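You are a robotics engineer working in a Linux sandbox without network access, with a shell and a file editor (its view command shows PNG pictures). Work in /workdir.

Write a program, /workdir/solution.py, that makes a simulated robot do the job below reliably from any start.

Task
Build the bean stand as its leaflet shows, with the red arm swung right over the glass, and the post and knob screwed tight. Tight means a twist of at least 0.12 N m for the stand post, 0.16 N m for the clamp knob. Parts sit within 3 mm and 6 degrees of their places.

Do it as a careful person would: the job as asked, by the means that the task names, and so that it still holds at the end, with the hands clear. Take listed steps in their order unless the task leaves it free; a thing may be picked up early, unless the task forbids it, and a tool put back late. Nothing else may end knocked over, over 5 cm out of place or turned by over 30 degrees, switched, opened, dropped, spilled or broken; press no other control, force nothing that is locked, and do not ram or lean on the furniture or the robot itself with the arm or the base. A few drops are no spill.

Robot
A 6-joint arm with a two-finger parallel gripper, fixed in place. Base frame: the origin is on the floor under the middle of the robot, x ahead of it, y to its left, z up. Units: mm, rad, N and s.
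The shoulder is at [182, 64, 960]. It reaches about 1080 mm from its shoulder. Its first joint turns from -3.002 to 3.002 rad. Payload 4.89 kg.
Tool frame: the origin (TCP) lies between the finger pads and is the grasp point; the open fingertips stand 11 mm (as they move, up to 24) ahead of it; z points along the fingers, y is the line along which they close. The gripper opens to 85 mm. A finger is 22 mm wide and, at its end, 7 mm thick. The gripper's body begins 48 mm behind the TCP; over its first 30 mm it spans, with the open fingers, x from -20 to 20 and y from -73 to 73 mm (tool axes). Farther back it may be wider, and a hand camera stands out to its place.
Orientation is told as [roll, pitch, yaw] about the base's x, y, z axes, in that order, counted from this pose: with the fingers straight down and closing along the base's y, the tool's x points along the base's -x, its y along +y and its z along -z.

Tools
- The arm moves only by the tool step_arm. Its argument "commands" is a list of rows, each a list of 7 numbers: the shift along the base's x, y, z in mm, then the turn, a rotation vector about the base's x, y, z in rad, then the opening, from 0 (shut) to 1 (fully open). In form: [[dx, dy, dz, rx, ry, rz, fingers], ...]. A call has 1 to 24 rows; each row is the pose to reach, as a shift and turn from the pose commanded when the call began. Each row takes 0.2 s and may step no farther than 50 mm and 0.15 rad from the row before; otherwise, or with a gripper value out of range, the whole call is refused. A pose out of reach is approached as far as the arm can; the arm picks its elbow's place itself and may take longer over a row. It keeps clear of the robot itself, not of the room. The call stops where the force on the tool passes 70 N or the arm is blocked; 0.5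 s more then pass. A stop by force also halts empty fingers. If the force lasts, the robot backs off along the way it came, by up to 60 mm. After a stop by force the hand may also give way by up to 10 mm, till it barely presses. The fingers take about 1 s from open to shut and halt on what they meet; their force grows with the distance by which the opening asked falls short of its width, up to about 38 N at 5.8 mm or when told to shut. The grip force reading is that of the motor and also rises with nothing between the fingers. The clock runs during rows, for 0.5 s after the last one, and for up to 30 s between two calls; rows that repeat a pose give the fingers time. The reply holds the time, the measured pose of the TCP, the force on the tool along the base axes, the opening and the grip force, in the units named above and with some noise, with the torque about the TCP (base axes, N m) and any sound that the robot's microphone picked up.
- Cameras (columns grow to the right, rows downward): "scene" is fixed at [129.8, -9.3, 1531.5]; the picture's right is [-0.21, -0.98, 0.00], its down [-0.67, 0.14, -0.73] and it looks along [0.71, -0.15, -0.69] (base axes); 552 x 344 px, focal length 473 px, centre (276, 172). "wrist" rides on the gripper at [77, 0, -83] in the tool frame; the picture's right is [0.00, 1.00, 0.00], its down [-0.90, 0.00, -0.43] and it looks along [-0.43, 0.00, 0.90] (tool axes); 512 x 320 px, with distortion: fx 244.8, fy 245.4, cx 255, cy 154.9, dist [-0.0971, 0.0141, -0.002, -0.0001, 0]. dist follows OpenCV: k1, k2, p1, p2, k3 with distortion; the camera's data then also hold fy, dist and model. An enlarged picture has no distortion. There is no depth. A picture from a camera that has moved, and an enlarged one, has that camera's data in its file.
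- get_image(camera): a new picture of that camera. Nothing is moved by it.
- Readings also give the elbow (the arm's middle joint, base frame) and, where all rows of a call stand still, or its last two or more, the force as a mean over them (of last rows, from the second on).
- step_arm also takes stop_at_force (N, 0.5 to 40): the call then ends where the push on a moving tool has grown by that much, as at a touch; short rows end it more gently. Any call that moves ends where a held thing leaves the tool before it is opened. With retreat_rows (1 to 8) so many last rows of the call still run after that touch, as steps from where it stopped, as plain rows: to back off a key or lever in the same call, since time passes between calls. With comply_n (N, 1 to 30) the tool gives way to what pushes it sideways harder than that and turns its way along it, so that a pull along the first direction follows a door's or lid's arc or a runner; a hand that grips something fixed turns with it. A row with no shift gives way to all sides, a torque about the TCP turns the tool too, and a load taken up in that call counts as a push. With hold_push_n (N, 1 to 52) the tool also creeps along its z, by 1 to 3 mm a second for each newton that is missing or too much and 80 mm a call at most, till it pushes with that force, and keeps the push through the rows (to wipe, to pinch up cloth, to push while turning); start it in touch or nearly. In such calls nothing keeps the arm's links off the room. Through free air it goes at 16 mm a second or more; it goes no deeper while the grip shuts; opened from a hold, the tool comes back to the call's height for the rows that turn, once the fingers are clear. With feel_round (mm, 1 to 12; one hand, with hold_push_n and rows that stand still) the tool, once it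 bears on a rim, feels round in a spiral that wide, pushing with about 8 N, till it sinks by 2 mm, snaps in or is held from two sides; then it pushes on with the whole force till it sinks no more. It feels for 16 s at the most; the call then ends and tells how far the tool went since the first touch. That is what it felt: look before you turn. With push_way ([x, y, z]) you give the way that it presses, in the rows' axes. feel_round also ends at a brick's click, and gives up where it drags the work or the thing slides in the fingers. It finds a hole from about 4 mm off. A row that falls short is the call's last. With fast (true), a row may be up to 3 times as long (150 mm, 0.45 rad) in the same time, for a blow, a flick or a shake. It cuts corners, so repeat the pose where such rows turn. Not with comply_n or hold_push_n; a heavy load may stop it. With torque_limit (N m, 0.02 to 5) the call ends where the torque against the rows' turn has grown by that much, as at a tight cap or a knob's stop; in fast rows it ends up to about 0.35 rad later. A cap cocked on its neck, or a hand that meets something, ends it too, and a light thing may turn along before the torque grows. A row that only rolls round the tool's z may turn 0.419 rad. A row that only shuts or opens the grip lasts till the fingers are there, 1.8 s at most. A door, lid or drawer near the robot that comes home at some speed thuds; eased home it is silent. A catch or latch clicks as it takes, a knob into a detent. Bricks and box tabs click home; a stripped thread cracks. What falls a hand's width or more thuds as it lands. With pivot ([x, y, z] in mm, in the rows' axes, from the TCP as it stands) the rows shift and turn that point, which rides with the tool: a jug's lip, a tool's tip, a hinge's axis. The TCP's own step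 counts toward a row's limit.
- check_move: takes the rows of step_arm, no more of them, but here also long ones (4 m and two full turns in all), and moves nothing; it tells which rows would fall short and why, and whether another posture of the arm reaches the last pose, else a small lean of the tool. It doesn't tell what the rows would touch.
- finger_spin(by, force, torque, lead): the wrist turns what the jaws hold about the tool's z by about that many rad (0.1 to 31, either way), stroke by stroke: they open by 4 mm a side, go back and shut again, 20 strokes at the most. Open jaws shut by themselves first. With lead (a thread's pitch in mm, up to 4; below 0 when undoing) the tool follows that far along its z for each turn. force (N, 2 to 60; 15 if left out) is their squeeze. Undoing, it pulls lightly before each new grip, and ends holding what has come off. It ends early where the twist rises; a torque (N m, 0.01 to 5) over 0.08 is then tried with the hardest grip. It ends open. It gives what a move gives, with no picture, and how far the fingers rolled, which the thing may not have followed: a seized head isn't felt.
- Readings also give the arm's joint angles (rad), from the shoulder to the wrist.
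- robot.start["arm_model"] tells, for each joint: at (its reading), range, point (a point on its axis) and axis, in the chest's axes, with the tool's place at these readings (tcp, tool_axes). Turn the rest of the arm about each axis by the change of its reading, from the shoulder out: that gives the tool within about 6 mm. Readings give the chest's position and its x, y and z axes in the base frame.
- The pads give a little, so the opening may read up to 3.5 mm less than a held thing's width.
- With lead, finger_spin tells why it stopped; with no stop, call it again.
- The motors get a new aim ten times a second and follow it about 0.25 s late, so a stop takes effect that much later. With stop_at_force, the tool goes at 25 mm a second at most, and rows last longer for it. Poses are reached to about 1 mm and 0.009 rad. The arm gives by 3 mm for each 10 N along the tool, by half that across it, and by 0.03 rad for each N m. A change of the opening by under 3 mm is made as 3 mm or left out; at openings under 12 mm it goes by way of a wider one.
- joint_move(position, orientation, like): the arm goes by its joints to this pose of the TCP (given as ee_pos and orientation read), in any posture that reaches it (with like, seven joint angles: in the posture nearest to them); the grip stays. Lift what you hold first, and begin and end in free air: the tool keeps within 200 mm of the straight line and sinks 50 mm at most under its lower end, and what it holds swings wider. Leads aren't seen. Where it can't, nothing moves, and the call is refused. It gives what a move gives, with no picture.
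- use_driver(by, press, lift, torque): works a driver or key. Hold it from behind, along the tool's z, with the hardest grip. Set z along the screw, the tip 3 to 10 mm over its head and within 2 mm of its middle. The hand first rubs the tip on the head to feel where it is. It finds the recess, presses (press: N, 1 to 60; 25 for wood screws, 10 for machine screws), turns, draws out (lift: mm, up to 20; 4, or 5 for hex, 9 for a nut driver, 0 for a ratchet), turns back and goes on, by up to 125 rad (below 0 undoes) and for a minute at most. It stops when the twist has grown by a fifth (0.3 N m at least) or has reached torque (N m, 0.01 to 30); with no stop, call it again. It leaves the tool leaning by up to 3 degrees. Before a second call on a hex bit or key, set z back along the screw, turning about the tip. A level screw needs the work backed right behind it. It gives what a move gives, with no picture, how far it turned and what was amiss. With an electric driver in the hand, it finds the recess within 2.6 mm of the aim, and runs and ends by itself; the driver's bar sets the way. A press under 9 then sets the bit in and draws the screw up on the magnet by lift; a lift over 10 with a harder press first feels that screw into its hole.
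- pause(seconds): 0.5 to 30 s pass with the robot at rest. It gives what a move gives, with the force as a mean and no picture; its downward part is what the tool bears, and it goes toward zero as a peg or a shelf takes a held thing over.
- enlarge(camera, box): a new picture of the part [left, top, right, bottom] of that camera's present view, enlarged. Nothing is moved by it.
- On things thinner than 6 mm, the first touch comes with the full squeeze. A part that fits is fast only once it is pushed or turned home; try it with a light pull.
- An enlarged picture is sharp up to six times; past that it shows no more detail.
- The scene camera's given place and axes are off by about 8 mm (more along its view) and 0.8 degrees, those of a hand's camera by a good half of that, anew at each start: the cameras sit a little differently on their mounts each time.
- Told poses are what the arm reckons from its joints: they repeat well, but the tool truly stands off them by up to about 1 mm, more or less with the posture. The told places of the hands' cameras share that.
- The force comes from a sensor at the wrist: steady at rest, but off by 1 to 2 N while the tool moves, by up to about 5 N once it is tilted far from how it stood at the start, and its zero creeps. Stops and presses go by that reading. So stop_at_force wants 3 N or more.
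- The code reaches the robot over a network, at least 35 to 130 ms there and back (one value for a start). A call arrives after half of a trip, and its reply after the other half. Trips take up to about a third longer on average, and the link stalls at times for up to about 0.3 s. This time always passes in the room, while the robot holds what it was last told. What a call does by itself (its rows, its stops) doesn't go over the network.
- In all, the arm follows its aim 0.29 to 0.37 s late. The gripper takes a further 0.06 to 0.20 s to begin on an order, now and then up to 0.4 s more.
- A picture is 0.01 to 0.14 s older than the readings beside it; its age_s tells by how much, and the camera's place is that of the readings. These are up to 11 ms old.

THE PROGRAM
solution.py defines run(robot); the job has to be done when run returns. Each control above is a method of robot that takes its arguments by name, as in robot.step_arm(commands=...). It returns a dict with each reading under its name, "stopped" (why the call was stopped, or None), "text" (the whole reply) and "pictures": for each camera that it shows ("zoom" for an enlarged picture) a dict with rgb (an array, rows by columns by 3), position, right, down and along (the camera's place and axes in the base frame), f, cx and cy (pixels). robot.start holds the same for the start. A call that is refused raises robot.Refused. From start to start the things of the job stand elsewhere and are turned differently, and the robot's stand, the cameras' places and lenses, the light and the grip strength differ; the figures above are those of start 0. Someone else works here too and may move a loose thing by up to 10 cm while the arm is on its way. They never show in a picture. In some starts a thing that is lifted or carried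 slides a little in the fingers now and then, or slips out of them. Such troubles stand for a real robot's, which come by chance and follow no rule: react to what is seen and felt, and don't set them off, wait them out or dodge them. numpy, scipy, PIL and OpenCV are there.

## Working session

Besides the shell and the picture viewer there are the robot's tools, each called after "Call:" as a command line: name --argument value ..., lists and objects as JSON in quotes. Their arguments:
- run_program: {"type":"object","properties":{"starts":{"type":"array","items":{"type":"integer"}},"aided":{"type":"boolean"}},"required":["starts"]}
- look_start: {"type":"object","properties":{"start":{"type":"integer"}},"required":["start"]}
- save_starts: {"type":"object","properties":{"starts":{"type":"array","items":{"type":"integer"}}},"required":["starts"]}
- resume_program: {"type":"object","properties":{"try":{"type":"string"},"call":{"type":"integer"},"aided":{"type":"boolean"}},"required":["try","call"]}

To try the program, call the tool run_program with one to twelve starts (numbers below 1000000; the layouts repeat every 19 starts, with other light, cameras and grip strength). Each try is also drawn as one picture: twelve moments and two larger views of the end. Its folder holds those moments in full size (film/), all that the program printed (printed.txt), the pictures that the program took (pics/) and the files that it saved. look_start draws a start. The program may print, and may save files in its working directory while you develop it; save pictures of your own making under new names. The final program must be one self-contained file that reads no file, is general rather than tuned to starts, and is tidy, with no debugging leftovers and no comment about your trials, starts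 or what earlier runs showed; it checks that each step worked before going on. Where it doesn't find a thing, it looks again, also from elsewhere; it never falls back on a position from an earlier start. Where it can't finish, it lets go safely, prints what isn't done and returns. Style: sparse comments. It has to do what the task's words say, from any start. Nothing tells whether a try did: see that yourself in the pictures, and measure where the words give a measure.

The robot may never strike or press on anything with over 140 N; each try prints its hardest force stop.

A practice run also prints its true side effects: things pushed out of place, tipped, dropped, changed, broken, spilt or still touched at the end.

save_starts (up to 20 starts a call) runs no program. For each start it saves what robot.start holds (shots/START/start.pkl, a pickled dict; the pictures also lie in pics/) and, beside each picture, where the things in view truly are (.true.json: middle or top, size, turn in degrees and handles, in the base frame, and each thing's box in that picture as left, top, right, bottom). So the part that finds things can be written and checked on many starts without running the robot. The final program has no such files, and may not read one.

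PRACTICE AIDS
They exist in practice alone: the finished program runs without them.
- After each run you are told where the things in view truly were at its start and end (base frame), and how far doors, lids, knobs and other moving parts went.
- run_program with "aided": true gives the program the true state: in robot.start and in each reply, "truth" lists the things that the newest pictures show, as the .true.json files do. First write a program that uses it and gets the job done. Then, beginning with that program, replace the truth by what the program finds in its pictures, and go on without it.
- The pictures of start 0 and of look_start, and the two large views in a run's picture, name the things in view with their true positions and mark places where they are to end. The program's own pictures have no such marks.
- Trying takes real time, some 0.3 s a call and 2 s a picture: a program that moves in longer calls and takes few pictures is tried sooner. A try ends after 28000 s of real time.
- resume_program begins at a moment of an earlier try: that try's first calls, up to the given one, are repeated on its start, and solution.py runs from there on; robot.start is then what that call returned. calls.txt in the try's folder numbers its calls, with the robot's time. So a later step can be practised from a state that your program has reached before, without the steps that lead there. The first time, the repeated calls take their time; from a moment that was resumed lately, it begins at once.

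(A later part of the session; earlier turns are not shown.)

```bash
cd /workdir && cat dev/p5_motion.py dev/p6_scene.py
```

```text
# ---------------------------------------------------------------- the arm and the room

class Linkage:
    """The arm's reach and its links, from its model."""

    BULGE = np.vstack([circle(44, 0, 12), circle(31, -31, 8), -44 * UP])  # the lower half of a link's thickness

    def __init__(self, start):
        model = start["arm_model"]
        point = np.array(model["point"]) + start["chest position"]
        axis = np.array(model["axis"])
        tcp = np.array(model["tcp"]) + start["chest position"]

        def gap(i, j):
            return np.linalg.norm(np.cross(point[j] - point[i], axis[i]))

        self.pivot = np.array([*point[0][:2], point[1][2]])
        self.length = gap(1, 3) + gap(3, 4)
        self.sideways = (point[6] - point[0]) @ axis[1]
        self.wrist = abs((point[6] - point[4]) @ axis[5])
        self.hand = abs((tcp - point[5]) @ axis[6])
        self.roll_limit = min(np.abs(model["range"][6]))

    def bearing(self, point):
        """The first joint's angle with the wrist over that point."""
        out = np.asarray(point)[:2] - self.pivot[:2]
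        return np.arctan2(out[1], out[0]) - np.arcsin(min(self.sideways / np.hypot(*out), 1.0))

    def wrist_joints(self, tool):
        """The first joint's angle, and the places of the wrist's joints from the hand to the forearm."""
        outer = tool.outer([0, 0, -self.hand])
        bearing = self.bearing(outer)
        across = heading(bearing + np.pi / 2)
        middle = outer + self.wrist * unit(np.cross(across, tool.axes[:, 2]))
        return bearing, [outer, middle, middle - self.sideways * across]

    def spare(self, pose):
        """The length left before the elbow is straight; below zero the pose is not to be had."""
        tool = tool_frame(pose)
        bearing, joints = self.wrist_joints(tool)
        across, stretch = heading(bearing + np.pi / 2), np.linalg.norm(joints[-1] - self.pivot)
        roll = np.arctan2(np.cross(across, tool.axes[:, 1]) @ tool.axes[:, 2], across @ tool.axes[:, 1])
        roll = bearing - pose[3] + wrap(roll - bearing + pose[3])
        if abs(roll) > self.roll_limit - 0.1 or stretch < 0.24 * self.length or abs(pose[4]) > 1.33:
            return -1.0
        folded = stretch < 0.4 * self.length
        return 1.0 if folded else self.length - 3.0 - stretch

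    def bulk(self, pose, points):
        """These points that ride with the tool, and the underside of the wrist and forearm, at that pose."""
        tool = tool_frame(pose)
        bearing, joints = self.wrist_joints(tool)
        out = joints[-1] - self.pivot
        bend = unit(np.cross(out, heading(bearing + np.pi / 2))) * np.sqrt(max(self.length ** 2 - out @ out, 0))
        joints.append(joints[-1] + (bend - out) / 4)
        links = np.linspace(joints[:-1], joints[1:], 8).reshape(-1, 1, 3)
        return np.vstack([tool.outer(points), *(links + self.BULGE)])

    def drawn_in(self, pose, by):
        return pose - [*(unit(pose[:2] - self.pivot[:2]) * by), 0, 0, 0]

    def within_reach(self, pose):
        """The pose, drawn in toward the robot as far as the reach demands."""
        for _ in range(4):
            spare = self.spare(pose)
            if spare >= 0:
                break
            pose = self.drawn_in(pose, 0.5 - 1.1 * spare)
        return pose


def hand_points(opening):
    """Points on the outside of the gripper, its camera and the wrist, in tool axes."""
    half, tip = opening / 2, tip_reach(opening)
    boxes = [(-20, 20, 0, 72, -100, -60), (-20, 20, 0, 45, -60, -48),
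             (-20, 20, half, min(half + 42, 75), -60, tip - 55), (-16, 16, half, half + 31, tip - 55, tip - 38),
             (-11, 11, half, half + 14, tip - 38, tip - 7), (-11, 11, half, half + 7, tip - 7, tip),
             (64, 104, 0, 23, -122, -85), (38, 64, 0, 15, -130, -108), (-58, -34, 0, 19, -125, -84)]
    points = [circle(radius, z) for radius, z in ((38, -100), (40, -140), (42, -180), (60, -200), (60, -290))]
    for box in boxes:
        ticks = [np.linspace(a, b, int((b - a) / 9) + 2) for a, b in np.reshape(box, (3, 2))]
        block = np.stack(np.meshgrid(*ticks, indexing="ij"), -1)
        outer = np.ones(block.shape[:3], bool)
        outer[1:-1, 1:-1, :-1] = False
        points += [block[outer], block[outer] * [1, -1, 1]]
    return np.vstack(points)


class Relief:
    """The height of whatever stands on the bench, grown by several margins."""

    CELL, CORNER, CELLS = 2.0, np.array([100.0, -800.0]), (600, 800)
    MARGINS = (0, 3, 6, 10, 15, 22)

    def __init__(self, tops, bench):
        self.bench = bench
        height = np.full(self.CELLS, -1e3, np.float32)
        np.maximum.at(height, self.cells(tops), tops[:, 2])
        self.grown = []
        for margin in self.MARGINS:
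            size = 2 * int(np.ceil(margin / self.CELL)) + 3
            disc = cv2.getStructuringElement(cv2.MORPH_ELLIPSE, (size, size))
            self.grown.append(np.maximum(cv2.dilate(height, disc) + 0.7 * margin, bench + 1))

    def cells(self, points):
        index = np.round((points[:, :2] - self.CORNER) / self.CELL).astype(int)
        return tuple(np.clip(index, 0, np.array(self.CELLS) - 1).T)

    def clearance(self, points):
        """The widest margin that all the points keep; below zero, they would strike something."""
        cells = self.cells(points)
        room = -1
        for margin, grown in zip(self.MARGINS, self.grown):
            if np.any(points[:, 2] < grown[cells]):
                break
            room = margin
        return room

    def crowding(self, points):
        """The share, over all margins, of the points that do not keep them."""
        return np.mean([points[:, 2] < grown[self.cells(points)] for grown in self.grown])

    def rise(self, points):
        """How far the points have to be raised to keep the widest margin."""
        return float(np.max(np.maximum(self.grown[-1][self.cells(points)], self.bench + 12) - points[:, 2]))


class Hand:
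    """Moves the tool through absolute poses, and keeps track of the pose that was commanded."""

    def __init__(self, robot):
        self.robot, self.linkage = robot, Linkage(robot.start)
        self.reading = robot.start
        self.order = self.opening / FULL_OPENING
        self.pose = np.zeros(5)
        self.adopt()

    @property
    def opening(self):
        return min(float(self.reading["grip_width"]), FULL_OPENING)

    @property
    def measured(self):
        turn = Rotation.from_euler("xyz", self.reading["orientation"]).as_matrix()
        return Frame(np.array(self.reading["ee_pos"], float), turn @ FINGERS_DOWN)

    def adopt(self):
        """Takes the measured pose for the commanded one."""
        self.aim = self.measured
        _, tilt, yaw = self.reading["orientation"]
        joints = self.reading["joint angles"]
        near = joints[0] - joints[-1]
        self.pose = np.array([*self.aim.at, near + wrap(yaw - near), tilt])

    def follow(self, poses, **options):
        """Runs through the poses, one to a row. Returns whether the last was reached unhindered."""
        for first in range(0, len(poses), 22):
            part = poses[first:first + 22]
            rows = []
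            for pose in part:
                frame = tool_frame(pose)
                turn = Rotation.from_matrix(frame.axes @ self.aim.axes.T).as_rotvec()
                rows.append([*map(float, frame.at - self.aim.at), *map(float, turn), float(self.order)])
            self.reading = self.robot.step_arm(commands=rows, **options)
            self.pose, self.aim = np.array(part[-1]), tool_frame(part[-1])
            text = self.reading["text"]
            if self.reading["stopped"] or "stopped in row" in text or "out of reach" in text:
                self.adopt()
                if "left the tool" in text:
                    raise Dropped("the part slipped out of the fingers")
                return False
        return True

    def line(self, start, end, step, turn=0.125):
        """Poses from start to end, eased at both ends and at most step mm and turn rad apart."""
        way = np.asarray(end, float) - start
        rows = max(np.linalg.norm(way[:3]) / step, np.hypot(*way[3:]) / turn)
        count = int(np.ceil(rows + 1.5)) if rows > 1 else 1
        pace = np.minimum(np.minimum(np.arange(1, count + 1), np.arange(count, 0, -1)) / 2, 1.0)
        pace = pace if pace.sum() >= rows else np.ones(count)
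        return list(start + np.outer(np.cumsum(pace) / pace.sum(), way))

    def go(self, *stops, step=40.0, **options):
        poses = [self.pose]
        for stop in stops:
            if not np.allclose(poses[-1], stop, atol=1e-3):
                poses += self.line(poses[-1], stop, step)
        return self.follow(poses[1:] + poses[-1:], **options)

    def raised(self, height):
        return self.pose + [0, 0, height, 0, 0]

    def climb(self, height):
        """Goes straight up to that height, as far as the reach lets it."""
        top = self.raised(max(height - self.pose[2], 0))
        self.follow([self.linkage.within_reach(pose) for pose in self.line(self.pose, top, 25.0)])

    def grip(self, opening):
        self.order = float(np.clip(opening / FULL_OPENING, 0, 1))
        self.follow([self.pose] * 3)


# ---------------------------------------------------------------- what stands where

PLAINEST_FIRST = ("base", "hopper", "cradle", "cover", "arm", "knob", "sleeve", "rod", "glass", "post")
FOOT_HEIGHTS = {"hopper": [0.0, 6.0], "rod": [24.0, 0.0], "post": [3.0]}  # of the parts that may stand in the rack


def standing_rests(name):
    return [Frame(UP * height) for height in FOOT_HEIGHTS.get(name, [0.0])]


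def all_rests(name):
    """A sleeve on its head is as good as one on its foot."""
    return standing_rests(name) + [rest for rest in SHAPES[name].falls if name != "sleeve" or rest.axes[2, 2] > -0.9]


@dataclass
class Fit:
    frame: Frame
    seen: float  # the stretches of the part's outline that the pictures bear out
    share: float  # of the whole outline


class Scene:
    """What is known of the bench and the parts, and the ways to look at them and to get past them."""

    def __init__(self, robot):
        self.robot, self.hand, self.mount = robot, Hand(robot), Mount()
        self.linkage = self.hand.linkage
        self.survey_height = self.linkage.pivot[2] + 120
        self.bench = self.white = None
        self.frames = {}
        self.fixtures = self.first_fixtures = self.boards = np.empty((0, 3))
        self.held, self.hold = None, None
        self.done = []
        self.first_views, self.far_views = [], []

    def skins(self, without=()):
        return np.vstack([np.empty((0, 3))] + [frame.outer(SHAPES[name].skin) for name, frame in self.frames.items()
                                               if name not in (self.held, *without)])

    # ---- moving

    def relief(self, without=(), astray=False):
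        """astray: each loose part also counts wherever someone may have moved it."""
        tops = [self.fixtures, self.skins(without)]
        for name, frame in self.frames.items():
            if astray and name not in ("base", "post", "rod", self.held, *self.done):
                top = frame.outer(SHAPES[name].skin)[:, 2].max()
                tops += [circle(r, top, 2 * r) + frame.at * [1, 1, 0] for r in (40, 70, 100)]
        return Relief(np.vstack(tops), self.bench)

    def carried(self, slid=False):
        """Points on the hand and on what it holds, in tool axes. slid: also where that may have slid to."""
        points = [hand_points(self.hand.opening)]
        if self.held:
            part = self.hold.outer(SHAPES[self.held].skin[::9])
            slack = np.clip(tip_reach(self.hand.opening) - part[:, 2].min() - 10, 0, 40)
            points += [part, part + UP * slack] if slid else [part]
        return np.vstack(points)

    def nears_wall(self, points):
        """Whether any point is over or between the tops of the boards, which stand before the wall."""
        tops = self.boards[self.boards[:, 2] > self.bench + 230, :2]
        return len(tops) > 100 and Delaunay(tops[ConvexHull(tops).vertices]).find_simplex(points[:, :2]).max() >= 0

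    def route(self, start, goal, step):
        """Poses that lead to the goal over everything on the way, but no higher than that needs."""
        smeared, relief = self.relief(astray=True), self.relief()
        slid, points = self.carried(slid=True), self.carried()
        best = (np.inf, None)
        for tuck in (0, 50, 110, 180):
            level = self.bench
            for _ in range(6):
                ends = [np.array([*pose[:2], max(pose[2], level), *pose[3:]]) for pose in (start, goal)]
                tucked = [self.linkage.drawn_in(end, np.clip(apart(end, self.linkage.pivot) - 400, 0, tuck))
                          for end in ends if tuck]
                corners = [start, ends[0], *tucked, ends[1], goal]
                legs = [[self.linkage.within_reach(pose) for pose in self.hand.line(a, b, 12.0, 0.07)]
                        for a, b in zip(corners[:-1], corners[1:])]
                across = [pose for leg in [legs[0][-1:], *legs[1:-1]] for pose in leg]
                rises = np.array([smeared.rise(self.linkage.bulk(pose, slid)) for pose in across])
                if rises.max() < 1:
                    break
                level = max(pose[2] + rise for pose, rise in zip(across, rises) if rise >= 1)
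            else:
                continue
            bent = [pose for leg, end in ((legs[0], start), (legs[-1], goal)) for pose in leg if apart(pose, end) > 2]
            cost = max(level - min(start[2], goal[2]), 0) + 0.6 * tuck
            if cost < best[0] and all(relief.clearance(self.linkage.bulk(pose, points)) > 0 for pose in bent):
                best = (cost, corners)
            if best[0] < 0.6 * tuck + 90:
                break
        if best[1] is None:
            raise Trouble("no way within reach")
        return [self.linkage.within_reach(pose) for a, b in zip(best[1][:-1], best[1][1:])
                if not np.allclose(a, b, atol=0.01) for pose in self.hand.line(a, b, step)] + [goal] * 2

    def travel(self, goal):
        if not self.hand.follow(self.route(self.hand.pose, goal, 32.0 if self.held else 42.0)):
            raise Trouble("the arm was stopped on its way")
        if np.linalg.norm(self.hand.measured.at - goal[:3]) > 1.0:
            self.hand.adopt()
            self.hand.go(goal)

    # ---- looking

    def view(self):
        blocks = hand_blocks(self.hand.opening)
        if self.held:
            points = self.hold.outer(SHAPES[self.held].skin)
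            blocks.append((points.min(0) - 3, points.max(0) + 3))
        return Picture(self.robot.get_image(camera="wrist")["pictures"]["wrist"], self.mount, blocks)

    def expected_view(self, tool):
        """The picture's geometry with the tool at that frame."""
        lens = tool @ Frame(LENS_AT, LENS_AXES.T)
        data = dict(self.robot.start["pictures"]["wrist"], position=lens.at, right=lens.axes[:, 0],
< truncated lines 321-385 >
...se, points))):
                hidden = relief.clearance(np.linspace(point, view.lens.at, 30)[9:]) < 0
                found.append((np.linalg.norm(view.lens.at - point) + 150 * hidden + 10 * abs(turn), pose))
        return [pose for _, pose in sorted(found, key=lambda option: option[0])]

    def check_neighbours(self):
        """Makes sure that the loose parts in view still stand where they stood."""
        picture, relief = self.view(), Relief(self.fixtures, self.bench)
        for name, frame in self.frames.items():
            shape = SHAPES[name]
            sight = np.linspace(frame.outer(shape.middle), picture.lens.at, 30)[3:]
            in_view = picture.shows(frame.outer(shape.spots)).mean() >= 0.8 and relief.clearance(sight) >= 0
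            if name in (*self.done, "post") or not in_view:
                continue
            others = self.screens(name, frame)
            if len(outline(picture, shape, frame, others)[0]) > 0.7 * len(outline(picture, shape, frame)[0]):
                score = judge([picture], shape, frame, self.white, others)[0]
                log("  neighbour", name, score)
                if score < 0.15:
                    raise Trouble(f"the {name} is not where it was")

    # ---- surveying

    def view_from(self, radius, azimuth, tilt=0.0):
        at = self.linkage.pivot + radius * heading(azimuth)
        pose = self.linkage.within_reach(np.array([*at[:2], self.survey_height, azimuth, tilt]))
        if not self.hand.go(pose, step=32.0 if self.held else 45.0):
            raise Trouble("the arm was stopped while looking round")
        return self.view()

    def fan(self, spread):
        """Two rows of pictures, from arcs so near the robot that nothing can be in the way."""
        self.hand.climb(self.survey_height)
        return [[self.view_from(radius, azimuth)
                 for azimuth in way * np.linspace(-spread, spread, int(spread * (radius - 77) / 42) + 2)]
                for radius, way in ((440, 1), (600, -1))]

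    def views_toward(self, places):
        """Rows of pictures from just short of these places."""
        rows, visited = [], []
        for place in sorted(places, key=self.linkage.bearing):
            if all(apart(place, other) > 130 for other in visited):
                visited.append(place)
                out = place - self.linkage.pivot
                radius, azimuth = max(np.hypot(*out[:2]) - 160, 440), np.arctan2(out[1], out[0])
                rows.append([self.view_from(radius, azimuth + side / radius) for side in (-75, 0, 75)])
        return rows

    def overview(self, pictures):
        return Overview(pictures, self.bench, self.white, self.linkage.pivot[:2] + [300, -600],
                        self.linkage.pivot[:2] + [1080, 650])

    def rated(self, name, frames, pictures):
        """The frames, fitted to the pictures and each with its score, best first."""
        found = [judge(pictures, SHAPES[name], frame, self.white, self.screens(name, frame)) for frame in frames]
        return sorted(found, key=lambda option: -option[0])

    def proposals(self, name, overview, rests, on=None):
        taken = cKDTree(self.skins([name, on, *self.done * (name == "base")]))
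        frames = [frame for rest in rests for frame in overview.likely_frames(SHAPES[name], rest, taken, 5)]
        if name == "base" and self.done:
            frames = [frame for frame in frames if abs(wrap(frame.yaw - self.frames[name].yaw)) < 1.5]
        return frames

    def find(self, names, pictures):
        """Notes where these parts stand. Returns those that were not found."""
        overview, missing = None, []
        for name in sorted(names, key=PLAINEST_FIRST.index):
            options = self.rated(name, [self.frames[name]] if name in self.frames else [], pictures)
            if not options or options[0][0] < 0.55:
                overview = overview or self.overview(pictures)
                options += self.rated(name, self.proposals(name, overview, standing_rests(name)), pictures)
            score, frame = max(options, key=lambda option: option[0], default=(0.0, None))
            log("  find", name, np.sort([o[0] for o in options])[::-1][:4], frame and off_truth(name, frame))
            if score > 0.28:
                self.note_frame(name, frame)
            else:
                missing.append(name)
        return missing

    def find_swing(self, pictures):
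        """Notes where the arm points, which a falling part may have knocked round."""
        name, options = [name for name in ("arm", "hopper", "cover") if name in self.done][-1], []
        for _ in range(90):
            options += self.rated(name, [self.frames[name]], pictures)
            self.note_swing(np.pi / 45)
        score, frame = max(options, key=lambda option: option[0])
        x, y, _ = self.frames["arm"].inner(frame.outer([SPAN * (name == "arm"), 0, 0]))
        log("  swing", name, score, options[0][0], np.degrees(np.arctan2(y, x)))
        if score > max(0.28, 1.15 * options[0][0]):
            self.note_swing(np.arctan2(y, x))

    def over_base(self, name, point):
        return (name != "base" and "base" in self.frames
                and SHAPES["base"].bodies[-1].holds(self.frames["base"].inner(point) * [1, 1, 0] + UP))

    def within_stand(self, name, frame):
        """Whether a part at that frame would take up the room of what is built."""
        spots = frame.outer(SHAPES[name].spots) + 3 * UP
        inside = [body.holds(where.inner(spots)) for other, where in self.frames.items()
                  if other != name and other in ("base", *self.done) for body in SHAPES[other].bodies]
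        return np.mean(np.any(inside, axis=0)) > 0.3

    def possible_places(self, name, pictures):
        """Where and how a part may lie, on the bench or on the base: scores and frames, best first."""
        overview, rests = self.overview(pictures), all_rests(name)
        on_base = self.proposals(name, overview, [Frame(UP * PLATE_TOP) @ rest for rest in rests], on="base")
        on_base = [frame for frame in on_base if self.over_base(name, frame.outer(SHAPES[name].middle))]
        return self.rated(name, self.proposals(name, overview, rests) + on_base, pictures)

    def relocate(self, name, pictures):
        """Finds a part however it lies, and makes sure of it from close by. Returns whether it was found."""
        shape, visited, sightings = SHAPES[name], [], [(0.0, None)]
        changed = [picture.changed_since(old) for picture in pictures for old in self.first_views
                   if old is not picture and np.linalg.norm(old.told.at - picture.told.at) < 4]
        options = self.possible_places(name, pictures)
        if name in self.frames:
            options += [(score + 0.3, frame) for score, frame in self.rated(name, [self.frames[name]], pictures)]
        if changed:
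            options += [(3 * score, frame) for score, frame in self.possible_places(name, changed)]
        options.sort(key=lambda option: -option[0])
        log("  relocate", name, [(round(s, 2), f.outer(shape.middle).round(), round(np.degrees(leaning(f)))) for s, f in options[:8]], true_middle(name))
        for score, frame in options:
            if score < 0.1 or len(visited) == 8 or sightings[-1][0] > shape.sure:
                break
            if all(apart(frame.outer(shape.middle), old) > 22 for old in visited):
                visited.append(frame.outer(shape.middle))
                sightings.append(self.look_closely(name, frame))
        cover, frame = max(sightings, key=lambda sighting: sighting[0])
        if cover > shape.likely:
            self.note_frame(name, frame)
        return cover > shape.likely

    def look_closely(self, name, guess):
        """How a part lies near a guessed frame, from two enlarged pictures: the share of it seen, and its frame."""
        shape, middle = SHAPES[name], guess.outer(SHAPES[name].middle)
        poses, pictures = self.viewpoints(middle), []
        for pose in poses[:1] + [pose for pose in poses if abs(wrap(pose[3] - poses[0][3])) > 1.1][:1]:
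            self.travel(pose)
            pictures.append(self.close_up(shape, guess, 35))
        keep_close(self, name, [guess], pictures)
        frames = [guess]
        for level in [0.0] + [PLATE_TOP] * bool(self.over_base(name, middle)):
            for rest in all_rests(name):
                frames += scour(pictures, shape, rest, np.array([*middle[:2], self.bench + level]), 30)
        fits = self.close_fits(name, frames, pictures)
        if not fits or fits[0].share < shape.sure:
            rough = [fit.frame for fit in fits[:2]] + [frame for _, frame in self.rated(name, frames, pictures)[:2]]
            fits = self.close_fits(name, [prop_up(pictures, shape, f, self.bench) for f in rough], pictures, fits)
        if fits and name != "sleeve":
            fits = self.close_fits(name, [shape.turned_over(fits[0].frame)], pictures, fits)
        note("close", name, pictures[0], shape, fits[0].frame, fits[0].share, (), np.degrees(leaning(fits[0].frame))) if fits else log("  nothing there")
        return (fits[0].share, fits[0].frame) if fits else (0.0, None)

    def close_fits(self, name, frames, pictures, rivals=()):
        """The likeliest of these frames, fitted to the pictures, and their rivals: those that explain most first."""
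        shape, fits = SHAPES[name], list(rivals)
        rough = [judge(pictures, shape, frame, self.white, self.screens(name, frame), lift=4.0) for frame in frames]
        for score, frame in sorted(rough, key=lambda option: -option[0])[:8]:
            lean = 0.0 if leaning(frame) < 0.01 else 0.05
            doubt = [2, 2, 2, lean, lean, lean if shape.round else 0.05]
            if score > 0.15 and not self.within_stand(name, frame):
                frame, _, matches = fit_part(pictures, shape, frame, doubt, others=self.screens(name, frame))
                seen = np.concatenate([match.stretches_seen(frame) for match in matches])
                fits.append(Fit(frame, seen.sum(), seen.sum() / (len(seen) + 10)))
        return sorted(fits, key=lambda fit: -fit.seen * fit.share ** 2)

    def note_fixtures(self, rows):
        near, far = (surfaces(views, self.skins(), 4.5) for views in (rows, [self.far_views]))
        near = near[(near[:, 2] > self.bench + 14) & (near[:, 2] < self.survey_height - 50)]
        near = near[cKDTree(near).query(near, 8)[0][:, -1] < 6]
        known = self.first_fixtures[cKDTree(self.skins()).query(self.first_fixtures)[0] > 5]
        self.boards = boards(far[far[:, 2] < self.survey_height - 50], self.bench)
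        self.fixtures = np.vstack([near, known, self.boards])

    def calibrate_camera(self):
        """Looks at a few round parts from many sides to learn how the camera sits."""
        names = [name for name in ("cover", "cradle", "knob", "sleeve") if name in self.frames]
        if not names:
            raise Trouble("no part is in sight")
        relief, points, choices = self.relief(), hand_points(FULL_OPENING), []
        for name in names:
            target, poses = self.frames[name].at, []
            for yaw, tilt, distance in [(0, 0, 330), (0, -0.35, 260), (-1.5, 0, 230), (-1.5, 0.45, 330), (0, 0.45, 230),
                                        (0, 0, 170), (1.5, 0, 330), (1.5, 0.45, 230), (2.8, 0, 230), (2.8, 0.45, 330)]:
                for more in (0, 60):
                    pose = np.array([0, 0, 0, self.linkage.bearing(target) + yaw, tilt])
                    pose[:3] = target - tool_frame(pose).outer(LENS_AT + (distance + more) * LENS_AXES[2])
                    eye = tool_frame(pose).outer(LENS_AT)
                    if (self.linkage.spare(pose) > 5 and relief.clearance(tool_frame(pose).outer(points)) >= 22
                            and relief.clearance(np.linspace(target, eye, 30)[8:]) > 0):
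                        poses.append(pose)
                        break
            merit = len(poses) - apart(target, self.linkage.pivot) / 150 - 0.3 * names.index(name)
            choices.append((merit, name, poses))
        _, target, poses = max(choices)
        pictures = {name: [] for name in names}
        for pose in poses:
            self.travel(pose)
            whole = self.expected_view(self.hand.measured)
            seen = [name for name in names if whole.shows(self.frames[name].outer(circle(40, 15))).all()]
            for name in sorted(seen, key=lambda name: (name != target, len(pictures[name])))[:2]:
                pictures[name].append(self.close_up(SHAPES[name], self.frames[name], 28))
        sightings = [(SHAPES[name], self.frames[name], pictures[name]) for name in names if len(pictures[name]) > 1]
        self.bench, scatter = calibrate(self.mount, sightings, self.bench)
        log("calibrated", self.mount.error[:3], np.degrees(self.mount.error[3:]), self.bench, scatter, [len(p) for n, _, p in sightings])
        if scatter > 0.3:
            raise Trouble("the camera could not be calibrated")

    def first_look(self):
        """Finds the bench and calibrates the camera. Returns the pictures taken."""
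        self.frames, self.mount.error = {}, np.zeros(6)
        rows = self.fan(0.45)
        self.first_views = sum(rows, [])
        self.far_views = [self.view_from(600, azimuth, tilt=-0.75) for azimuth in np.linspace(-0.85, 0.85, 12)]
        self.bench, self.white = bench_look(surfaces(rows, self.skins(), 0), self.first_views)
        log("bench", self.bench, self.white)
        self.find([name for name, shape in SHAPES.items() if shape.round], self.first_views)
        self.note_fixtures(rows)
        self.calibrate_camera()
        self.frames = {}
        self.travel(self.linkage.within_reach(np.array([*self.hand.pose[:2], self.survey_height, 0.0, 0.0])))
        return rows

    def survey(self, doubtful=(), rows=None):
        """Brings all up to date. The doubtful parts may have fallen, and are looked at from close by."""
        for spread in (0.45, 0.85):
            rows = rows or self.fan(spread)
            loose = [name for name in SHAPES if name not in (self.held, *self.done, *doubtful)]
            missing = self.find(loose, sum(rows, []))
            rows += self.views_toward([frame.at for name, frame in self.frames.items()
                                       if name in (*doubtful, *missing) or name in loose
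                                       and apart(frame.at, self.linkage.pivot) > 760])
            missing = self.find(loose, sum(rows, []))
            if "arm" in self.done:
                self.find_swing(sum(rows, []))
            self.note_fixtures(rows)
            if doubtful or missing:
                doubtful = [name for name in (*doubtful, *missing) if not self.relocate(name, sum(rows, []))]
                self.note_fixtures(rows)
            if not doubtful:
                return
            rows = None
        raise Trouble(f"the {doubtful[0]} cannot be found")
```

```bash
cd /workdir && sed -n 1,340p dev/p7_job.py
```

```text
# ---------------------------------------------------------------- the job

@dataclass
class Grasp:
    width: float  # between the pads
    tips: float  # height of the fingertips over the part's foot
    depth: float  # from the fingertips to the middle of the contact
    x: float = 0.0  # along the part
    shut: float = 0.0  # the opening asked for


@dataclass
class Seat:
    on: str  # the part that takes it
    x: float  # where along that part
    height: float  # of its foot over that part's foot, when home
    entry: float  # how far above home it first meets anything
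    turns: float = 0.0  # of its thread


GRASPS = {
    "cradle": Grasp(58, 8.5, 8), "glass": Grasp(57, 47, 18, shut=52), "post": Grasp(12, 82, 18),
    "sleeve": Grasp(21.5, 8, 11), "arm": Grasp(14, 3.5, 5, x=50), "knob": Grasp(35.7, 5, 7),
    "hopper": Grasp(56, 58, 13), "rod": Grasp(12, 76, 14), "cover": Grasp(23.5, 11.3, 6.3),
}
POST_BY_ITS_BODY = Grasp(20, 63.5, 4)
ARM_BY_ITS_RING = Grasp(38, 2, 6, x=SPAN)
ARM_BY_ITS_HUB = Grasp(26, 6, 8)
COVER_WITH_THE_HOPPER = Grasp(56.5, -7, 9)
FALLEN_GRASPS = {
    "cradle": [Grasp(58, 14, 6)],
    "glass": [Grasp(53.5, 42, 8, shut=47), Grasp(49, 14, 8, shut=42.5)],
    "post": [Grasp(20, 50, 6), Grasp(20, 24, 6), Grasp(12, 88, 5)],
    "sleeve": [Grasp(21.5, 19, 5)],
    "arm": [Grasp(26, 9, 8), Grasp(38, 7, 6, x=SPAN)],
    "knob": [Grasp(35.7, 14, 4)],
    "hopper": [Grasp(56, 67, 10), Grasp(25, 15, 6)],
    "rod": [Grasp(12, 60, 6), Grasp(12, 36, 6), Grasp(12, 86, 6)],
    "cover": [Grasp(23.5, 18, 3), Grasp(57, 8, 8)],
}
SLANTS = (0, 0.25, 0.5, 0.65, 0.8, 0.95, 1.1, -0.3, -0.6)  # of the hand, toward the top of a fallen part
BRINK = 1.25  # a lean at which a flat part is set on its edge, to tip upright

# In the leaflet's order.
SEATS = {
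    "cradle": Seat("base", SPAN, 14.2, 5), "glass": Seat("cradle", 0, 4.2, 20),
    "post": Seat("base", 0, 14.3, 9.5, turns=3), "sleeve": Seat("post", 0, 71.2, 61),
    "arm": Seat("post", 0, 101.2, 31), "knob": Seat("post", 0, 122.8, 9.5, turns=6),
    "hopper": Seat("arm", SPAN, -16.0, 30), "rod": Seat("hopper", 0, 22.0, 12), "cover": Seat("hopper", 0, 78.8, 49),
}
THREAD_PITCH = 1.25
SNUG, FIRM = 0.11, 0.25
TIGHT = {"post": 0.12, "knob": 0.16}
PLAY = 0.8  # of the hopper and the rod in the arm's ring
ATTEMPTS = 7


def in_hand(grasp, tilt, flip=False):
    """A part's frame in the tool's, when it is taken upright with the tool tilted so."""
    height = grasp.tips + grasp.depth * np.cos(tilt) + 8 * abs(np.sin(tilt))
    axes = tool_frame([0, 0, 0, 0, tilt]).axes.T @ spin(UP * np.pi * flip)
    contact = np.array([0, 0, tip_reach(grasp.width) - grasp.depth])
    return Frame(contact - axes @ [grasp.x, 0, height], axes)


def hold_tilt(hold):
    """The tool's tilt when the part that it holds so is upright."""
    axis = FINGERS_DOWN @ hold.axes[:, 2]
    return -np.arctan2(axis[0], axis[2])


def pose_for(hold, foot, yaw, lean=0.0):
    """The pose that has a held part's foot at that point: upright, or leaning toward the fingers' level."""
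    tilt = hold_tilt(hold)
    pose = np.array([0, 0, 0, yaw, tilt - np.sign(tilt) * lean])
    pose[:3] = foot - tool_frame(pose).outer(hold.at)
    return pose


def on_its_side(name, frame):
    """The arm, lying so, cannot be righted by a tilt of the hand."""
    return name == "arm" and abs(frame.axes[2, 1]) > 0.7


def cheapest(options):
    """Of options that begin with their cost, the cheapest one that is possible at all; or None."""
    return min((option for option in options if option[0] < np.inf), key=lambda option: option[0], default=None)


class Job(Scene):
    def __init__(self, robot):
        super().__init__(robot)
        self.grasp = None
        self.free_spots = None
        self.blocked = []
        self.retrying = False

    # ---- planning

    def home(self, name):
        """The frame at which a part is to end."""
        seat = SEATS[name]
        under = self.frames[seat.on]
        foot = under.outer([seat.x, 0, seat.height])
        return upright(foot, self.frames["base"].yaw) if name == "arm" else Frame(foot, under.axes)

    def is_home(self, name):
        """Whether the part is on its seat, be it still at the start of its thread."""
        frame, home = self.frames[name], self.home(name)
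        return (name != self.held and stands(frame) and apart(frame.at, home.at) < 4
                and -4 < frame.at[2] - home.at[2] < 2.5 + SEATS[name].turns * THREAD_PITCH)

    def mouth(self, name):
        """Where the part's foot first meets anything on its way home."""
        if name == "cover":
            return self.frames["rod"].outer(UP * SHAPES["rod"].height)
        return self.home(name).outer(UP * SEATS[name].entry)

    def hover(self, name):
        """How far above home the part is clear of all that it goes into."""
        return 75.0 if name == "rod" else SEATS[name].entry + 15

    def look_height(self, name):
        return SHAPES[name].height - GRASPS[name].tips + 45

    def pose_cost(self, relief, poses, points, rise):
        """The cost of having the hand at these poses and that far above: low with room and reach to spare."""
        spare = min(self.linkage.spare(pose + [0, 0, up, 0, 0]) for pose in poses for up in (0, rise))
        room = min(relief.clearance(self.linkage.bulk(pose, points)) for pose in poses) if spare >= 0 else -1
        tool = tool_frame(poses[0])
        tried = sum(apart(tool.at, old.at) < 20 and abs(tool.axes[:, 1] @ old.axes[:, 1]) > 0.85
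                    for old in self.blocked)
        if room < 0 or tried > 1:
            return np.inf
        return 60 / (room + 2) + 40 / (spare + 4) + 0.5 * abs(poses[0][3] - self.linkage.bearing(poses[0])) + 12 * tried

    def choose_yaw(self, relief, hold, foot, opening, rise, yaws=None, sweep=(0.0,), sight=None, lean=0.0):
        """The best yaw for having a part, held so, at that foot: its cost and itself."""
        points = hand_points(min(opening, FULL_OPENING))
        bearing = self.linkage.bearing(foot)
        best = (np.inf, None)
        for yaw in bearing + (np.arange(-22, 23) * 0.13 if yaws is None else wrap(np.array(yaws) - bearing)):
            poses = [pose_for(hold, foot, yaw + turn, lean) for turn in sweep]
            cost = self.pose_cost(relief, poses, points, rise)
            if cost < best[0] and sight is not None:
                eye = tool_frame(poses[0] + [0, 0, rise, 0, 0]).outer(LENS_AT)
                cost += 3 * (relief.rise(np.linspace(sight, eye, 30)[8:]) > 15)
            if cost < best[0]:
                best = (cost, yaw)
        return best

    def choose_place(self, name, hold):
        """The cost and the yaw of putting a part, held so, in its seat."""
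        seat, home = SEATS[name], self.home(name)
        if abs(hold_tilt(hold)) > (0.06 if seat.turns else 0.85):
            return np.inf, None
        yaws = [home.yaw - (tool_frame(pose_for(hold, home.at, 0.0)) @ hold).yaw] if name == "arm" else None
        sweep = (0.0, -0.9, -1.8, -2.6) if seat.turns else (0.0,)
        in_line = [other for other in self.done if apart(self.frames[other].at, home.at) < 15]
        relief = self.relief([name, "base", *in_line])
        return self.choose_yaw(relief, hold, home.at, GRASPS[name].width + 14, self.hover(name), yaws, sweep)

    def choose_spot(self, name, hold, width, lean):
        """The cost and the pose of putting a held part down on the bench, leaning by no more than it did."""
        shape, relief, options = SHAPES[name], self.relief([name]), []
        spread = circle(shape.length / 2 if not shape.round or lean > 0.3 else shape.bodies[0].radius, 3)
        spread = np.vstack([spread * [k, k, 1] for k in (0.3, 0.65, 1)])
        rated = [(relief.rise(spot + spread) + 0.02 * abs(apart(spot, self.linkage.pivot) - 680), spot)
                 for spot in self.free_spots]
        spots = []
        for _, spot in sorted(rated, key=lambda option: option[0]):
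            if (len(spots) < 5 and relief.clearance(spot + spread * [0.8, 0.8, 1]) >= 3
                    and all(apart(spot, other) > 50 for other in spots)):
                spots.append(spot)
        for resting in sorted([0.0] + [BRINK] * shape.flat + [leaning(rest) for rest in shape.falls if shape.round]):
            if options or resting > lean + 0.1:
                break
            tool = tool_frame(pose_for(hold, UP, 0.0, resting))
            middle = shape.let_go(tool @ hold).outer(shape.middle)
            centred = Frame(tool.inner([*middle[:2], (tool @ hold).outer(shape.skin)[:, 2].min()]), hold.axes)
            for spot in spots:
                inward = self.linkage.bearing(spot) + np.pi * (hold_tilt(hold) <= 0)
                yaws = inward + np.arange(-3, 4) * 0.2 if resting and not shape.flat else None
                cost, yaw = self.choose_yaw(relief, centred, spot, width + 18, 80, yaws, lean=resting)
                if yaw is not None:
                    options.append((cost + 40 * resting, pose_for(centred, spot, yaw, resting)))
        return cheapest(options) or (np.inf, None)

    def choose_grasp(self, name, grasp, play, onward=None):
        """The hold and the yaw for taking a standing part. onward: the cost of what follows, for a hold."""
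        frame, relief = self.frames[name], self.relief([name])
        best = (np.inf, None, None)
        for tilt in (0.0, 0.15, -0.15, 0.3, -0.3, 0.42, -0.42, 0.52, 0.62, 0.72):
            for flip in (False, True) if name == "arm" else (False,):
                cost = 12 * abs(tilt) + 2 * flip
                if cost + 5 > best[0]:
                    continue
                hold = in_hand(grasp, tilt, flip)
                yaws = [frame.yaw - np.pi * flip] if name == "arm" else None
                taking, yaw = self.choose_yaw(relief, hold, frame.at, grasp.width + play, self.look_height(name), yaws,
                                              sight=frame.at + UP * SHAPES[name].height)
                if yaw is not None:
                    cost += taking + (onward(hold) if onward else 0)
                    best = min(best, (cost, hold, yaw), key=lambda choice: choice[0])
        if best[1] is None:
            raise NoWay(f"no way to take the {name}")
        return best[1:]

    def choose_fallen_grasp(self, name, play):
        """The grasp, hold and pose for taking a part that is not upright, slantwise, so that it can be raised."""
        shape, frames, relief = SHAPES[name], [self.frames[name]], self.relief([name])
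        lean, skin, options = leaning(frames[0]), frames[0].outer(shape.skin), []
        itself, floor = Relief(skin, self.bench), skin[:, 2].min()
        if name == "sleeve":
            frames.append(shape.turned_over(frames[0]))
        grasps = [] if on_its_side(name, frames[0]) else FALLEN_GRASPS[name]
        for frame, grasp, side, slant in product(frames, grasps, (1, -1), SLANTS):
            contact, points = frame.outer([grasp.x, 0, grasp.tips]), hand_points(min(grasp.width + play, FULL_OPENING))
            top = frame.axes[:, 2] if shape.round else contact - frame.outer([SPAN / 2, 0, grasp.tips])
            depth = min(grasp.depth, (contact[2] - floor - 2 - 11 * abs(np.sin(slant))) / np.cos(slant))
            bearing, ways = self.linkage.bearing(contact), []
            for toward in np.arange(16) * np.pi / 8 if shape.round and lean > 3 else [np.arctan2(top[1], top[0])]:
                pose = np.array([0, 0, 0, bearing + wrap(toward + np.pi * (side < 0) - bearing), side * slant])
                pose[:3] = contact - tool_frame(pose).outer(UP * (tip_reach(grasp.width) - depth))
                if itself.clearance(tool_frame(pose).outer(points)) >= 0:
                    ways.append((self.pose_cost(relief, [pose], points, 70) + max(-depth, 0), pose))
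            if cheapest(ways):
                cost, pose = cheapest(ways)
                hold = tool_frame(pose).inverse() @ frame
                options.append((cost + self.choose_spot(name, hold, grasp.width, lean)[0], grasp, hold, pose))
        if not cheapest(options):
            raise NoWay(f"no way to take the fallen {name}")
        return cheapest(options)[1:]

    def vantage(self, name, pose, mouth):
        """A pose near the given one from which the held part hides little of this one about its mouth."""
        shape, frame, relief, options = SHAPES[name], self.frames[name], self.relief(), []
        for back, side in [(45, 0), (30, 0), (30, 35), (30, -35), (0, 50), (0, -50), (-25, 55), (-25, -55), (0, 0)]:
            shifted = pose + [*(heading(pose[3]) * back + heading(pose[3] + np.pi / 2) * side), 0, 0]
            shifted[2] += max(relief.rise(tool_frame(shifted).outer(self.carried())) - 10, 0)
            if self.linkage.spare(shifted) >= 0:
                tool = tool_frame(shifted)
                points = outline(self.expected_view(tool), shape, frame, self.screens(name, frame, tool))[0]
                seen = np.sum(np.linalg.norm(frame.outer(points) - mouth, axis=1) < 40)
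                options.append((-seen * (1 - abs(side) / 500 - (shifted[2] - pose[2]) / 300), shifted))
        if not options:
            raise Trouble(f"no way to look at the {name}")
        return cheapest(options)[1]

    # ---- taking and putting down

    def measure_hold(self):
        """Sees how the held part, which is about upright, sits in the fingers."""
        shape, reach = SHAPES[self.held], tip_reach(self.grasp.width)
        tool = self.hand.measured
        frame = tool @ self.hold
        play = max(frame.at[2] + shape.height - tool.outer(UP * reach)[2], 3.0)
        picture = self.close_up(shape, frame, 7.0, -UP * play)
        tool = picture.tool
        contact = Frame(tool.outer(UP * (reach - self.grasp.depth)), spin(UP * self.hand.pose[3]))
        slides = combinations(np.arange(-3, 3.1), 0, -np.arange(-3, play + 1), 0, np.arange(-8, 9) * 0.025, 0)
        costs = np.minimum(np.abs(slides), 12) @ [0.01, 0, 0.004, 0, 0.6, 0]
        frame = search(picture, shape, tool @ self.hold, slides, 1.0, pivot=contact, costs=costs)
        frame, share, _ = fit_part([picture], shape, frame, [1, 0.4, 1, 0.004, 0.02, 0.004], axes=tool.axes)
        hold = tool.inverse() @ frame
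        note("hold", self.held, picture, shape, frame, share, (), hold.at - self.hold.at, np.degrees(Rotation.from_matrix(hold.axes @ self.hold.axes.T).as_rotvec()))
        if share < 0.25:
            raise Trouble(f"the {self.held} is not seen in the fingers")
        self.hold = hold

    def come_down(self, name, goal):
        if not self.hand.go(goal, stop_at_force=6):
            self.blocked.append(tool_frame(goal))
            raise Trouble(f"the fingers met something on the way down to the {name}")

    def straddle(self, name, hold, yaw, opening):
        """Comes down round a standing part with open fingers, looking at it on the way."""
        hand, before = self.hand, self.frames[name]
        hand.grip(opening)
        above = np.array([0, 0, self.look_height(name), 0, 0])
        self.travel(pose_for(hold, before.at, yaw) + above)
        frame = self.measure(name, 6.0, lifts=np.arange(-6, 7, 2) if name == "hopper" else 0)
        if name not in self.done and not self.retrying:
            self.check_neighbours()
        goal = pose_for(hold, frame.at, yaw + wrap(frame.yaw - before.yaw) * (name == "arm"))
        hand.go(goal + above, goal + above - [0, 0, 35, 0, 0])
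        self.come_down(name, goal)
        with suppress(Unseen):
            if name not in self.done and apart(self.measure(name, 3.0).at, frame.at) > 2.5:
                raise Trouble(f"the {name} has moved")

    def close_on(self, name, grasp, hold):
        self.hand.grip(grasp.shut)
        log("gripped", name, self.hand.measured.inner(self.frames[name].at) - hold.at, self.hand.opening, self.hand.reading["gripper_force"], self.hand.pose[3:])
        if abs(self.hand.opening - grasp.width + 0.8) > 3:
            raise Trouble(f"the fingers missed the {name}")
        self.held, self.hold, self.grasp = name, hold, grasp

    def pick_standing(self, name, play):
        """Takes a part such that it can be put in as it is held, or else such that it can be put down."""
        ways = []
        if SEATS[name].on in ("base", *self.done):
            ways.append((GRASPS[name], lambda hold: self.choose_place(name, hold)[0]))
        for grasp in [GRASPS[name]] + [ARM_BY_ITS_HUB, ARM_BY_ITS_RING] * (name == "arm"):
            ways.append((grasp, lambda hold, width=grasp.width: self.choose_spot(name, hold, width, 0.0)[0]))
        for grasp, onward in ways:
            with suppress(NoWay):
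                hold, yaw = self.choose_grasp(name, grasp, play, onward)
                self.straddle(name, hold, yaw, grasp.width + play)
                return self.close_on(name, grasp, hold)
        raise NoWay(f"no way to take the {name}")

    def pick_fallen(self, name, play):
        grasp, hold, goal = self.choose_fallen_grasp(name, play)
        self.hand.grip(grasp.width + play)
        self.travel(goal + [0, 0, 70, 0, 0])
        self.come_down(name, goal)
        self.close_on(name, grasp, hold)

    def pick(self, name):
        """Takes a part with the fingers opened wide, or narrowly if room is short. Returns whether there was a way."""
        for play in (22, 10):
            with suppress(NoWay):
                (self.pick_standing if stands(self.frames[name]) else self.pick_fallen)(name, play)
                return True
        return False

    def pick_neighbour(self, name):
        """Takes a loose part that is in the way of this one. Returns whether there was one to take."""
        skin = cKDTree(self.frames[name].outer(SHAPES[name].skin))
        gaps = {other: skin.query(self.frames[other].outer(SHAPES[other].spots))[0].min()
                for other in SEATS if other not in (name, *self.done)}
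        return any(self.pick(other) for other in sorted(gaps, key=gaps.get) if gaps[other] < 35)

    def drag_clear(self, name):
        """Draws a low part toward free room and into reach under the shut fingertips, or rolls the arm off its side."""
        hand, shape, frame, relief = self.hand, SHAPES[name], self.frames[name], self.relief([name])
        skin, middle, points, options = frame.outer(shape.skin), frame.outer(shape.middle), hand_points(0), []
        ways = np.arange(16) * np.pi / 8
```

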